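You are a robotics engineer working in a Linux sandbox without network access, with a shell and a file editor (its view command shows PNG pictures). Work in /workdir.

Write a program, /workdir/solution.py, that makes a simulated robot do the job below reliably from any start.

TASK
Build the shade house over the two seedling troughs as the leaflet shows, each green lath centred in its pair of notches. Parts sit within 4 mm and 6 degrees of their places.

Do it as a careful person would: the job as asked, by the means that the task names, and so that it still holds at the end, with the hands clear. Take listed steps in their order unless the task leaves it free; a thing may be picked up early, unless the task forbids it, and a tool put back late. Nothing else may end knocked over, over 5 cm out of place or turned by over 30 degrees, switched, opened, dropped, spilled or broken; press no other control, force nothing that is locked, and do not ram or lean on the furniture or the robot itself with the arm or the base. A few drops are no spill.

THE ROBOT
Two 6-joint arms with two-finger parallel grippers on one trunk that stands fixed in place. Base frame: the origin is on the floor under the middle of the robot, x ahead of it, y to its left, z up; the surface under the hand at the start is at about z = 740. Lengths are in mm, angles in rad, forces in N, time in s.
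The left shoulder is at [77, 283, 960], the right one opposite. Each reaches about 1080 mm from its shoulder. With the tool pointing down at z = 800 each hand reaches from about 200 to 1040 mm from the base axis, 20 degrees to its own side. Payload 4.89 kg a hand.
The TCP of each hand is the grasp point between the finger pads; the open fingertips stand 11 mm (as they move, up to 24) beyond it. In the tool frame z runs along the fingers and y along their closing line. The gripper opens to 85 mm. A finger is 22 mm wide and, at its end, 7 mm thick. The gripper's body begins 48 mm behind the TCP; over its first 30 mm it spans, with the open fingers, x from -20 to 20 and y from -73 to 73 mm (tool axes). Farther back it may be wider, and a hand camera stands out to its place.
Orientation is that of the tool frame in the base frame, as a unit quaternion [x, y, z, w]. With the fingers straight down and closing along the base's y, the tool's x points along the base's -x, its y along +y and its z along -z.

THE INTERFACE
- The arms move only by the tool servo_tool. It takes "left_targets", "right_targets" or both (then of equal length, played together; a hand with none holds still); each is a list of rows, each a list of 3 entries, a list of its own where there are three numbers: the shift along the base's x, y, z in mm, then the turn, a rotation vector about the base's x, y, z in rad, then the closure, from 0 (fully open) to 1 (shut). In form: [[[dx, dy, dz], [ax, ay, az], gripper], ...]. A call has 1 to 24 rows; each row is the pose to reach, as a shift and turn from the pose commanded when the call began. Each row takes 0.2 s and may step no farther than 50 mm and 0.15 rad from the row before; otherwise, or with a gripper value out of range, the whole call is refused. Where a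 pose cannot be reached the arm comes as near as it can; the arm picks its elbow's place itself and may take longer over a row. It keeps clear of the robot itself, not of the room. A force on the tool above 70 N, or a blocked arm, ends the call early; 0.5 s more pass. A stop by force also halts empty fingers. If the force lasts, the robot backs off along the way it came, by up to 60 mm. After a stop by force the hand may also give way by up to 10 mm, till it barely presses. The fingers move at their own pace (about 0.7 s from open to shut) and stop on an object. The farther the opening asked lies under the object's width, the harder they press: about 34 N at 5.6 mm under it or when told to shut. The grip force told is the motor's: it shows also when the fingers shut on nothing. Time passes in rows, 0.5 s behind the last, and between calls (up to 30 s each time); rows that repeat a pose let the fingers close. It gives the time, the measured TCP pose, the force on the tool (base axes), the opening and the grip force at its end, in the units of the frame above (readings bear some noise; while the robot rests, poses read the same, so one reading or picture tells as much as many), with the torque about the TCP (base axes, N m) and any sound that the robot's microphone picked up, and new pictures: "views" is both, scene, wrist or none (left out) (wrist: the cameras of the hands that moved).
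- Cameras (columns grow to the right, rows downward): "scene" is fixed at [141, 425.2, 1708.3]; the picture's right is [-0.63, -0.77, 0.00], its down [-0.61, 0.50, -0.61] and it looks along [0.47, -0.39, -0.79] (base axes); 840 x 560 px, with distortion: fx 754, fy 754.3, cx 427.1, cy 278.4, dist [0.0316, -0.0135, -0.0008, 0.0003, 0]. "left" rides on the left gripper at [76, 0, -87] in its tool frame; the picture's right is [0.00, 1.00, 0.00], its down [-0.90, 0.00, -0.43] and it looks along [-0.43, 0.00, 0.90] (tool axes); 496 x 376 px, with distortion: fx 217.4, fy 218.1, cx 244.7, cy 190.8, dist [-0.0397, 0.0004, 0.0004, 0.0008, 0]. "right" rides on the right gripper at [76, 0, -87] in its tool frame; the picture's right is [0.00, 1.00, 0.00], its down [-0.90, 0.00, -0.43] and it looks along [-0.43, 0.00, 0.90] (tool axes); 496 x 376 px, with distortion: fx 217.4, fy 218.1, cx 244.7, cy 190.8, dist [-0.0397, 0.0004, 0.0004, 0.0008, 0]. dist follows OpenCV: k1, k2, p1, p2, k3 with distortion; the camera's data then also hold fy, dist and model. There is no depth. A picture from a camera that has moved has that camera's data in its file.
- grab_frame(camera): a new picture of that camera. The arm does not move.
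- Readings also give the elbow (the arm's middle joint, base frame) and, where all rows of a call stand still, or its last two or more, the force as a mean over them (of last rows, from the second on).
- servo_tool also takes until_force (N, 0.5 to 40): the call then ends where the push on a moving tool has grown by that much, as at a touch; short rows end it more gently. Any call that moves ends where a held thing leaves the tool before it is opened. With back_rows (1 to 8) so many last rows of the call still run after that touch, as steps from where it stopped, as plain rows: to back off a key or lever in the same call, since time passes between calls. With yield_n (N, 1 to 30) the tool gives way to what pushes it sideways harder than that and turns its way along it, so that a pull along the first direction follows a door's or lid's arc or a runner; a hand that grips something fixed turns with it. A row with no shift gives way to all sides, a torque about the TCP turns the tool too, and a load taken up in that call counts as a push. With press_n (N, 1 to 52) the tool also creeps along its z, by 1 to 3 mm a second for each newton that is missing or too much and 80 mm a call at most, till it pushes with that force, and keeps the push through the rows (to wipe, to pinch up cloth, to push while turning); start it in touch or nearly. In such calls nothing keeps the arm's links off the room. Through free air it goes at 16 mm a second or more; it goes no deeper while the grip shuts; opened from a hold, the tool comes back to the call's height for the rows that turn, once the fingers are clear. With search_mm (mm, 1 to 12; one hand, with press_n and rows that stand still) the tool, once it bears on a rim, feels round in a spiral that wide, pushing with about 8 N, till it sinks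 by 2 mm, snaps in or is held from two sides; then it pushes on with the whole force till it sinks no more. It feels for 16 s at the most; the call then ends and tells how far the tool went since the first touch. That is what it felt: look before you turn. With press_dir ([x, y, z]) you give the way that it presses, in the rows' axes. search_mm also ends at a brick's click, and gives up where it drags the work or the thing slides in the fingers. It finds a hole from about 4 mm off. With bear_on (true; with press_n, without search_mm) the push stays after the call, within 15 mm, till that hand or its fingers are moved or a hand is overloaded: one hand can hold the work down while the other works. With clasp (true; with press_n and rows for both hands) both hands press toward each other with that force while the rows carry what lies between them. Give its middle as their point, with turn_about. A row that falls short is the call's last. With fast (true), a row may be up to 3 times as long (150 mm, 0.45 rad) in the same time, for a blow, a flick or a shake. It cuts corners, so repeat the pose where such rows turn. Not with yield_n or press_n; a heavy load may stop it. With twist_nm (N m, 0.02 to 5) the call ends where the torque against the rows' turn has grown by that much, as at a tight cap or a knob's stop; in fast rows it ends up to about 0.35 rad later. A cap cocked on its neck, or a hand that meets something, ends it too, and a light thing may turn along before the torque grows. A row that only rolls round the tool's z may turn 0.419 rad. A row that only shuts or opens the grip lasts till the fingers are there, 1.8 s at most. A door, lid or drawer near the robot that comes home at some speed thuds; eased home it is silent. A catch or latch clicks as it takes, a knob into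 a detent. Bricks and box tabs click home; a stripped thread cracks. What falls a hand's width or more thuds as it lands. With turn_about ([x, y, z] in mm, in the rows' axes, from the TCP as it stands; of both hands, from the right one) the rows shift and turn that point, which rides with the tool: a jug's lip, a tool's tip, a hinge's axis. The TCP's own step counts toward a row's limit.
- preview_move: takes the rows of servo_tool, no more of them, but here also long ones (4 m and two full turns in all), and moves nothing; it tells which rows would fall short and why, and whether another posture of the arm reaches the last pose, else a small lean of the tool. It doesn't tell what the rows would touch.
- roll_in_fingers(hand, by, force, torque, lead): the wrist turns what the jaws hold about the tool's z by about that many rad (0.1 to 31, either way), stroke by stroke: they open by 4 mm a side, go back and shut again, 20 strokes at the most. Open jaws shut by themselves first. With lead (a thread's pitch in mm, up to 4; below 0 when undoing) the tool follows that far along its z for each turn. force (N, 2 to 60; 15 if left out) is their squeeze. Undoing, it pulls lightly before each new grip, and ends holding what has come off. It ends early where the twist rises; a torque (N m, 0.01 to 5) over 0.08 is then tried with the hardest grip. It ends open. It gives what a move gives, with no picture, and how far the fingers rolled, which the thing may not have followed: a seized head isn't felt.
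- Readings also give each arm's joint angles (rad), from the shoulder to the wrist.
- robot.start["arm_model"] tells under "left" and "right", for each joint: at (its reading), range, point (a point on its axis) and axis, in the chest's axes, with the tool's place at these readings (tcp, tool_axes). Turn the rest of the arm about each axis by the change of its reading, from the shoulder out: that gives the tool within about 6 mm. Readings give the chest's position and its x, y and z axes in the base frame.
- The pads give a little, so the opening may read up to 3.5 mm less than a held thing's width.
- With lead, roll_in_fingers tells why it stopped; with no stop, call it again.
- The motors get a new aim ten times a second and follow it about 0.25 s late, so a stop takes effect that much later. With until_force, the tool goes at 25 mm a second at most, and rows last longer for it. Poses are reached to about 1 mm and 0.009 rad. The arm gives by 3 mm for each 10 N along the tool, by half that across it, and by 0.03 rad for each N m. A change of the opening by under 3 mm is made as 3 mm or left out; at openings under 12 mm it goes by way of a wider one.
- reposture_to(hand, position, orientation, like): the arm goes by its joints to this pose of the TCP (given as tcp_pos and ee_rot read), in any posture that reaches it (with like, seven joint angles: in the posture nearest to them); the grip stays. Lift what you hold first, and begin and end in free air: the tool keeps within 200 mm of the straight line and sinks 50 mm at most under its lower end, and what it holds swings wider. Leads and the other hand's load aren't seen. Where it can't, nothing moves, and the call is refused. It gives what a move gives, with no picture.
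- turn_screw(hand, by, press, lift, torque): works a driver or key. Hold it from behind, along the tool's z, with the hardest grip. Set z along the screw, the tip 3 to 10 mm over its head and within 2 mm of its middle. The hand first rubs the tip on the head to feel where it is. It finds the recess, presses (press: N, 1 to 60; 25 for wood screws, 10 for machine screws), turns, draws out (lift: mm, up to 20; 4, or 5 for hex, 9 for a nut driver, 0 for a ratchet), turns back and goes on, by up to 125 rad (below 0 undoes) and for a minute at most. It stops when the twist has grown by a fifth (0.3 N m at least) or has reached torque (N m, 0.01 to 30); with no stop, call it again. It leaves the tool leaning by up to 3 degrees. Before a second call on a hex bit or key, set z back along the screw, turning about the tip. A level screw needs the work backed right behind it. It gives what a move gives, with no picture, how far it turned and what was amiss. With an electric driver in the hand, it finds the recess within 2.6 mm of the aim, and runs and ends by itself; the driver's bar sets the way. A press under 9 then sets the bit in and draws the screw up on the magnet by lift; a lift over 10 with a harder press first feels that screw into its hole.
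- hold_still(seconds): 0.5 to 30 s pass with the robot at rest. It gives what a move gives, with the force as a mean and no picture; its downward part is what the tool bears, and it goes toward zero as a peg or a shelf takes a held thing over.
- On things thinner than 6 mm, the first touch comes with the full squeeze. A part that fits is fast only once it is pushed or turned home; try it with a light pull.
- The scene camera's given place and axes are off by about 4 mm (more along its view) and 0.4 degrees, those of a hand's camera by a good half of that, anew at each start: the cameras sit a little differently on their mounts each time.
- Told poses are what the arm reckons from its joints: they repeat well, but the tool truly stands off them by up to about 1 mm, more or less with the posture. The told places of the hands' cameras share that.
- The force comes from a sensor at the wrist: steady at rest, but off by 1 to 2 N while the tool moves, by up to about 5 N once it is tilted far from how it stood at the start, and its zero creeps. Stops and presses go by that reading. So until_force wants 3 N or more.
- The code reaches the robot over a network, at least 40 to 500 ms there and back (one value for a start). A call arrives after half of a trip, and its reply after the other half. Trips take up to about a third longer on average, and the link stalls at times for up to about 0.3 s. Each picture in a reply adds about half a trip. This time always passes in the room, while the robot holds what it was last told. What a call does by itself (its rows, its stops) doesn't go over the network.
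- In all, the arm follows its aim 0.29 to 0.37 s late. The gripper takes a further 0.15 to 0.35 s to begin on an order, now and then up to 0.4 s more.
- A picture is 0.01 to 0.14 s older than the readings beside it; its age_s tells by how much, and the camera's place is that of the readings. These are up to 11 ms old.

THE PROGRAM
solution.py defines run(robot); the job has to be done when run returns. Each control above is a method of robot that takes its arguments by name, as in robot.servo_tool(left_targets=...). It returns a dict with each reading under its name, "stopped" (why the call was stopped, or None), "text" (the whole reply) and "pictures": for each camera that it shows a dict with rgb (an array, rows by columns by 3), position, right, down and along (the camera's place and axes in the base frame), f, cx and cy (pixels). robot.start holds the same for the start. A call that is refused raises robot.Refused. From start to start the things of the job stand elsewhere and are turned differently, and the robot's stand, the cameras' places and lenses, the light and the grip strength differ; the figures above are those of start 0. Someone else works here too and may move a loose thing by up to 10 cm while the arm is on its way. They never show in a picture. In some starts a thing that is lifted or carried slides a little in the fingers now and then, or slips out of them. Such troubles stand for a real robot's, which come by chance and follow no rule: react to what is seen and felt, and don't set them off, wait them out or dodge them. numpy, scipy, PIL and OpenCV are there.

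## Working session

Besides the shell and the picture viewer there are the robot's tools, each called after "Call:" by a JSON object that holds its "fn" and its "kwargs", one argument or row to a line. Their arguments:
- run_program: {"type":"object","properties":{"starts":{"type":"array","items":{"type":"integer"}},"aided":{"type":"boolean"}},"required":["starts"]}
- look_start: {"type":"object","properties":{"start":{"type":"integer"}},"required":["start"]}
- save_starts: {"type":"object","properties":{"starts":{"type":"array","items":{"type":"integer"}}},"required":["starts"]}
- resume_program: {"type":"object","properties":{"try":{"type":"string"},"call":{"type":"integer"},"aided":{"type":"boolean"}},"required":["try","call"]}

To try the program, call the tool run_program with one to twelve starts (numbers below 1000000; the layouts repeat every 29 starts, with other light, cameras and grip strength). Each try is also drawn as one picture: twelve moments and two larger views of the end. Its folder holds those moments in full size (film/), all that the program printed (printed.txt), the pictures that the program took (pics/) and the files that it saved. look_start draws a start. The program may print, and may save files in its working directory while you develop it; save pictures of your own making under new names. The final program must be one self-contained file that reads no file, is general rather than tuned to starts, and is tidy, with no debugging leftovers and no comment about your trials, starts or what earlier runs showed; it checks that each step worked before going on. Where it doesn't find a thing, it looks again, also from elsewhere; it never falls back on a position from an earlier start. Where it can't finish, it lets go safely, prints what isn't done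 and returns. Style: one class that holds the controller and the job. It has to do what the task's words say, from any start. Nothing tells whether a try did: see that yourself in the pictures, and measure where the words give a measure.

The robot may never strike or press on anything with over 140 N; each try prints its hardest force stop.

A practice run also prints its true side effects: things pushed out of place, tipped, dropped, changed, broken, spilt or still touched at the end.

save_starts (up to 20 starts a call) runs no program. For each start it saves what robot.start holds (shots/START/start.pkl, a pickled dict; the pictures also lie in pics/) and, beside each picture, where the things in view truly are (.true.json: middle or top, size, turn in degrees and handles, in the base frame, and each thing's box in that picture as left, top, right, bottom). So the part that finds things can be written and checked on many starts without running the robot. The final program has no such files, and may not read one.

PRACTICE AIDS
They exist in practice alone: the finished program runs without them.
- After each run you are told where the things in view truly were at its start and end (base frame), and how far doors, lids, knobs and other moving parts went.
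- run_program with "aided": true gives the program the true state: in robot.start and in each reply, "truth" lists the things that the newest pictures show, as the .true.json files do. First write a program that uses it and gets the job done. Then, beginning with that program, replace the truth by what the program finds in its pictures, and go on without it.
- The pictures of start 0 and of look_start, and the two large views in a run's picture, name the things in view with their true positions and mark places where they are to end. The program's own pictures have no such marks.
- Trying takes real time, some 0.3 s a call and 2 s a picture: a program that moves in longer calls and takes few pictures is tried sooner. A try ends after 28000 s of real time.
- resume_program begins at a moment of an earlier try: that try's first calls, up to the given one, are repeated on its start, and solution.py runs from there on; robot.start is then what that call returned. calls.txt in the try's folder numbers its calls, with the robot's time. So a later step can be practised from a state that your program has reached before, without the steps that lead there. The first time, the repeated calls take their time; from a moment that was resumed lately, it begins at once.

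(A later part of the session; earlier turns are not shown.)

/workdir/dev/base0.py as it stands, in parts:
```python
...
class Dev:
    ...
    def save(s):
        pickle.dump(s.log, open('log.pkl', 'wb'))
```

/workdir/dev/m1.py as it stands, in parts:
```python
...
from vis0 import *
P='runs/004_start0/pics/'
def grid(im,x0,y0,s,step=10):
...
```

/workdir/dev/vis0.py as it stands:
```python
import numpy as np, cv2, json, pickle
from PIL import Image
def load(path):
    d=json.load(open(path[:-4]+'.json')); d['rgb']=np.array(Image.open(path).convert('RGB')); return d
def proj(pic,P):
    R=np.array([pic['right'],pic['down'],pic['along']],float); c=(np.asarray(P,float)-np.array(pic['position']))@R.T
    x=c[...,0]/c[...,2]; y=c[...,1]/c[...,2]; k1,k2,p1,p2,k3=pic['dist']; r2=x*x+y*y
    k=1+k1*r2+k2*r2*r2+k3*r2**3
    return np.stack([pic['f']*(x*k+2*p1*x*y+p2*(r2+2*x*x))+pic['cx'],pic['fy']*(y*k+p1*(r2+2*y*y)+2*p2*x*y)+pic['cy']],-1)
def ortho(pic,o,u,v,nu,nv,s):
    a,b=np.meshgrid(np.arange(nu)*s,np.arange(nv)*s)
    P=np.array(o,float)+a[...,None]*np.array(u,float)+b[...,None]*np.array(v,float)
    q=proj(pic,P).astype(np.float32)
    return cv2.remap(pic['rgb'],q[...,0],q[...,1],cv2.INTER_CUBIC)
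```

View /workdir/v/a.png

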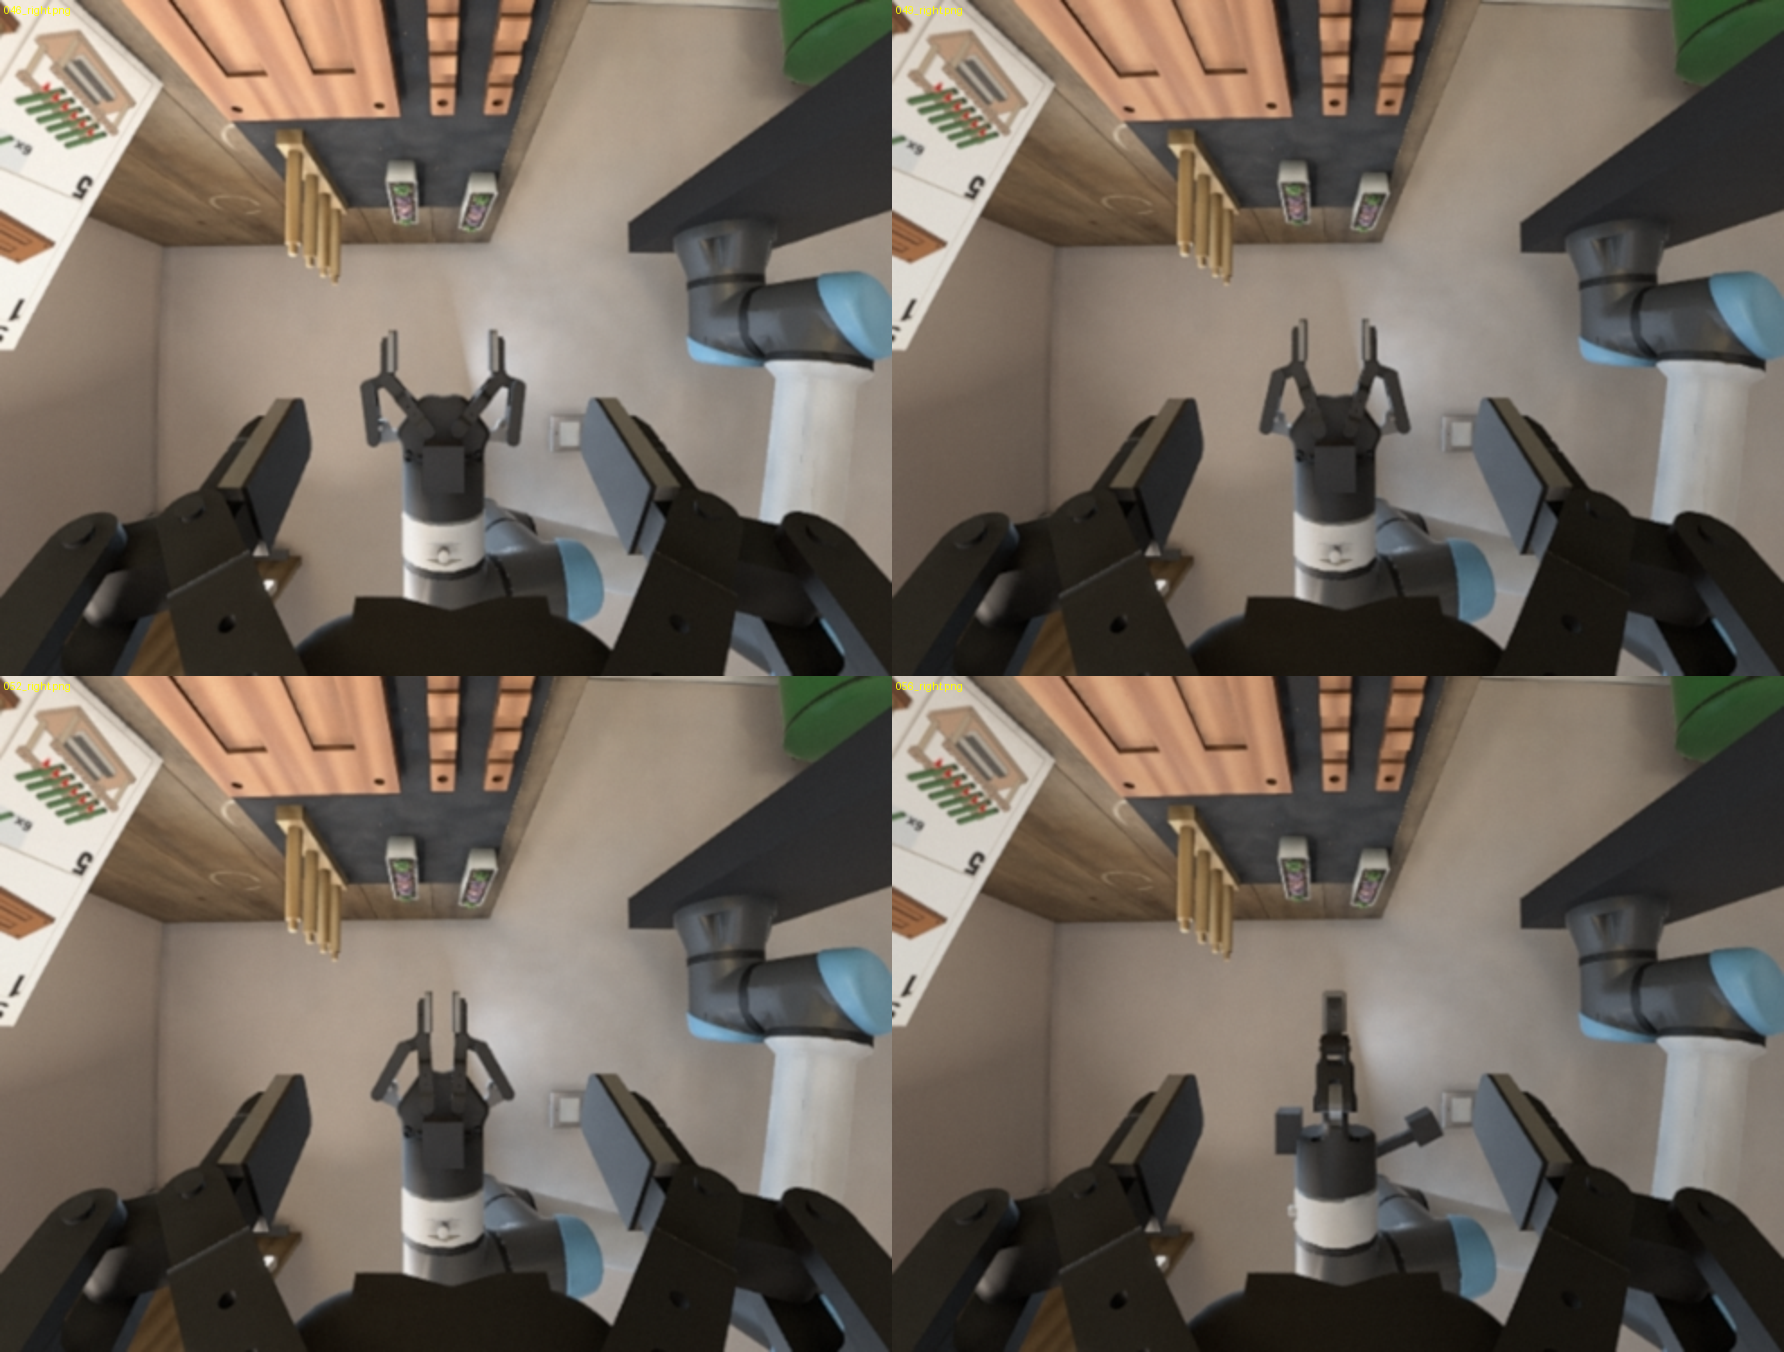

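View /workdir/v/b.png

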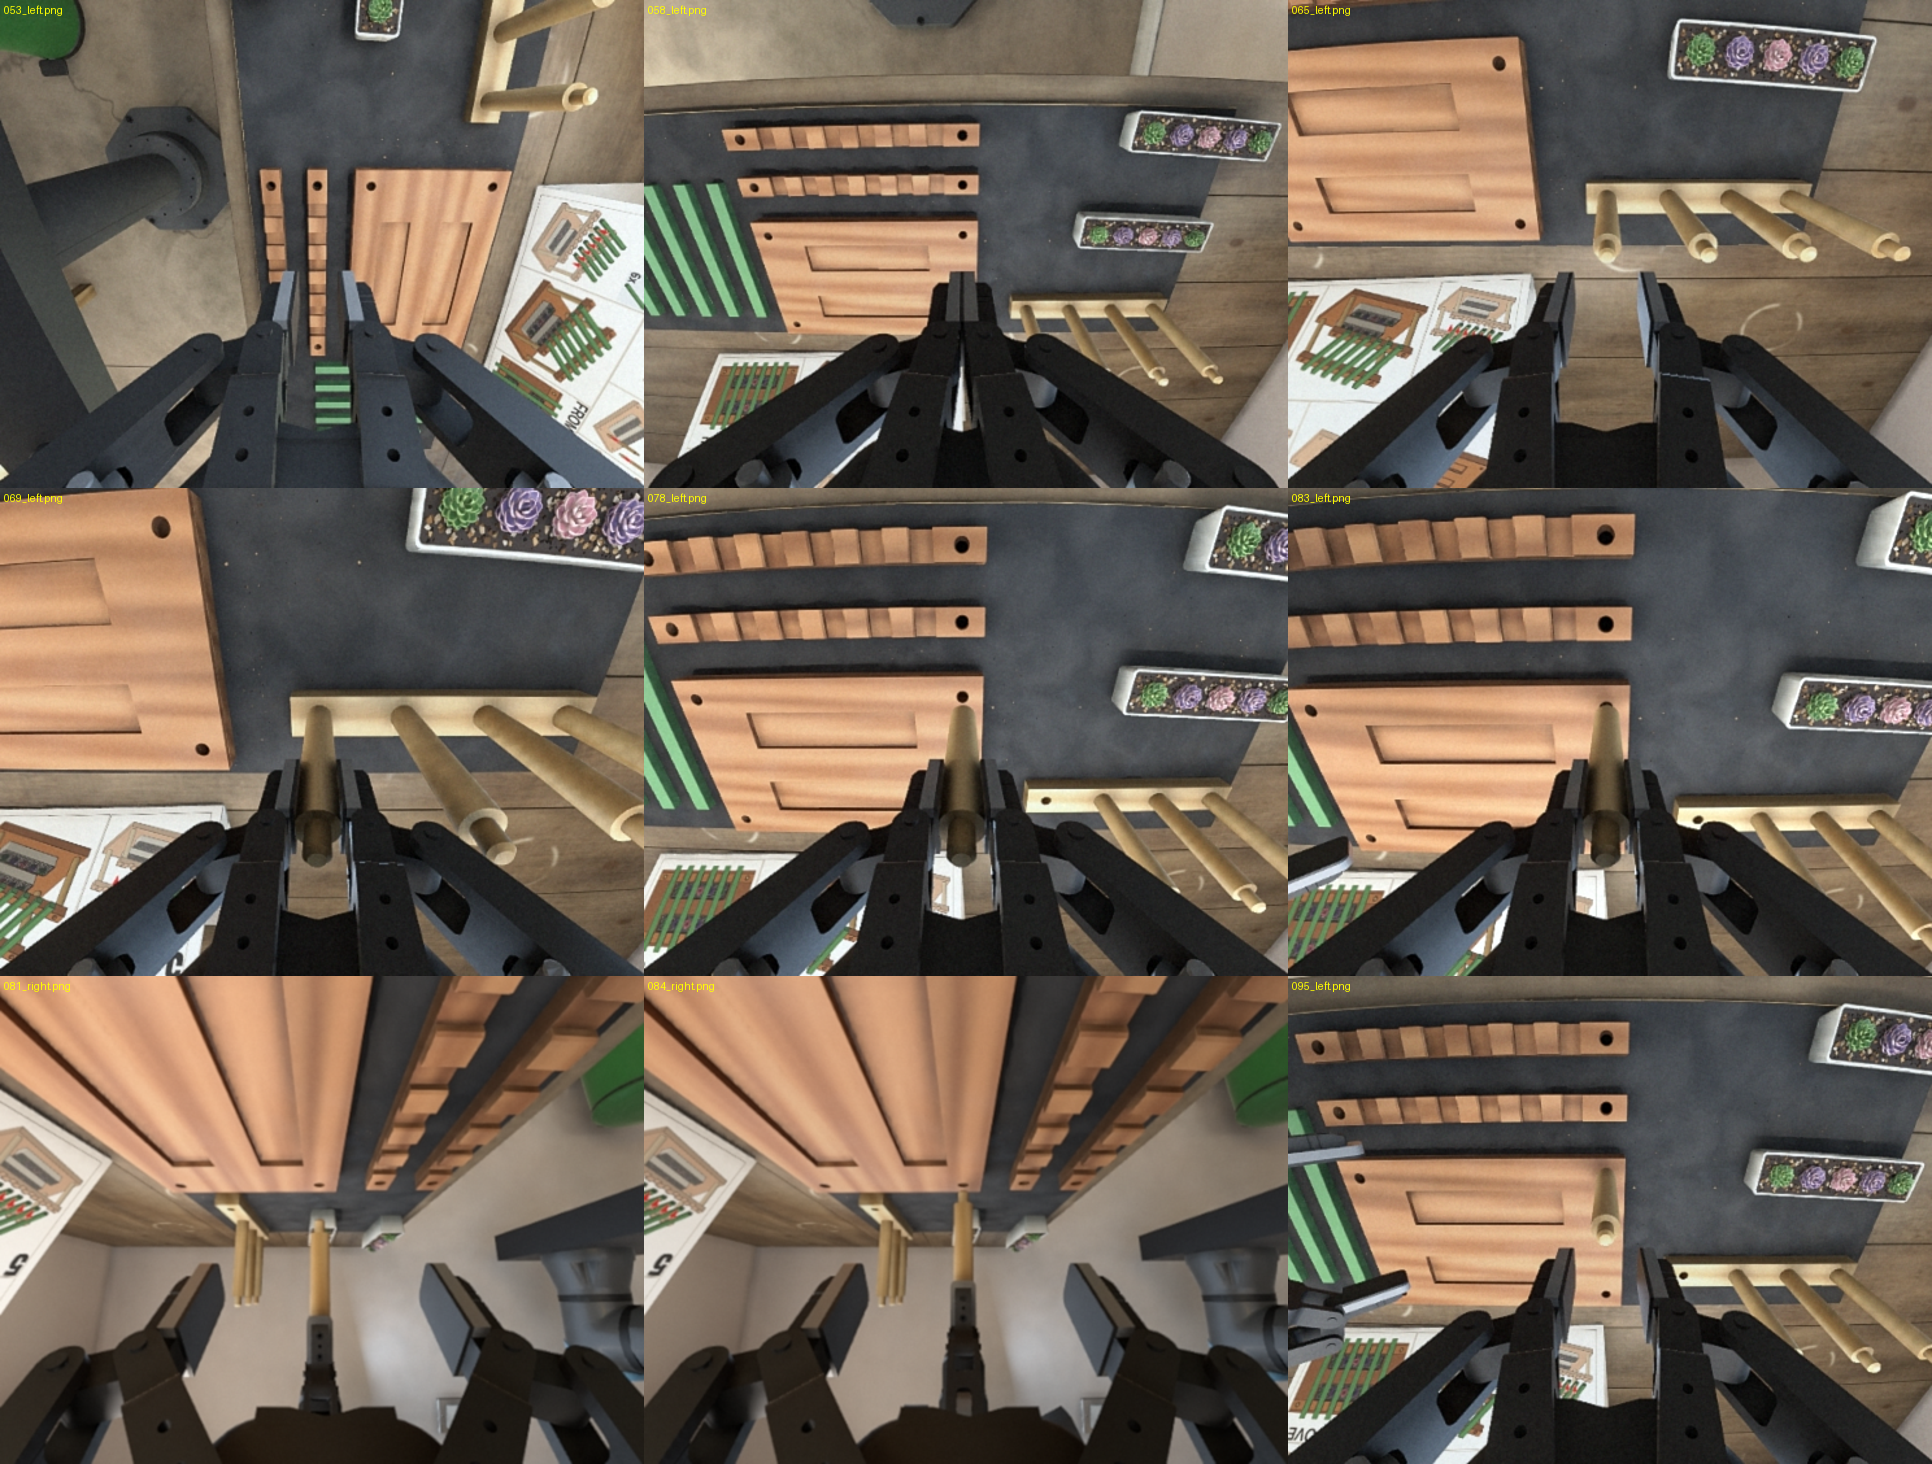

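```bash
cd /workdir; cat > dev/m3.py <<'EOF'
import sys; sys.path.insert(0,'dev')
from vis0 import *
P='runs/005_start0/pics/'
def grid(im,a0,b0,s,step=10):
    im=im.copy()
    for y in range(int(np.ceil(a0/step))*step,int(a0+im.shape[1]*s),step):
        c=int(round((y-a0)/s)); 
        im[::6,min(c,im.shape[1]-1)]=(255,255,0)
        if y%20==0: cv2.putText(im,str(y),(c-10,16),0,0.4,(255,255,0),1)
    for x in range(int(np.ceil(b0/step))*step,int(b0+im.shape[0]*s),step):
        c=int(round((x-b0)/s)); im[min(c,im.shape[0]-1),::6]=(255,255,0)
        if x%20==0: cv2.putText(im,str(x),(4,c+4),0,0.4,(255,255,0),1)
    return im
def g(im): return (255*(im/255.)**0.6).astype(np.uint8)
s=0.3
ims=[grid(g(ortho(load(P+f),[550-100,120,1000+200],[1,0,0],[0,0,-1],640,800,s)),-100,-200,s) for f in ['049_right.png','052_right.png','056_right.png']]
Image.fromarray(np.hstack(ims)).save('v/a.png')
s=0.15
a=grid(ortho(load(P+'084_right.png'),[610-30,120,910],[1,0,0],[0,0,-1],400,1100,s),-30,-910,s)
P='runs/004_start0/pics/'
b=grid(ortho(load(P+'045_left.png'),[725,190,910],[0,1,0],[0,0,-1],700,1100,s),190,-910,s)
c=grid(ortho(load(P+'034_left.png'),[475,376-95,810],[0.05,1,0],[0,0,-1],1300,500,s),-95,-810,s)
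d=grid(ortho(load(P+'023_left.png'),[485,-20,780],[0,1,0],[0,0,-1],1300,300,s),-20,-780,s)
Image.fromarray(np.hstack([a,b])).save('v/b.png');Image.fromarray(np.vstack([c,d])).save('v/c.png')
EOF
python3 dev/m3.py
```

```text
(no output)
```

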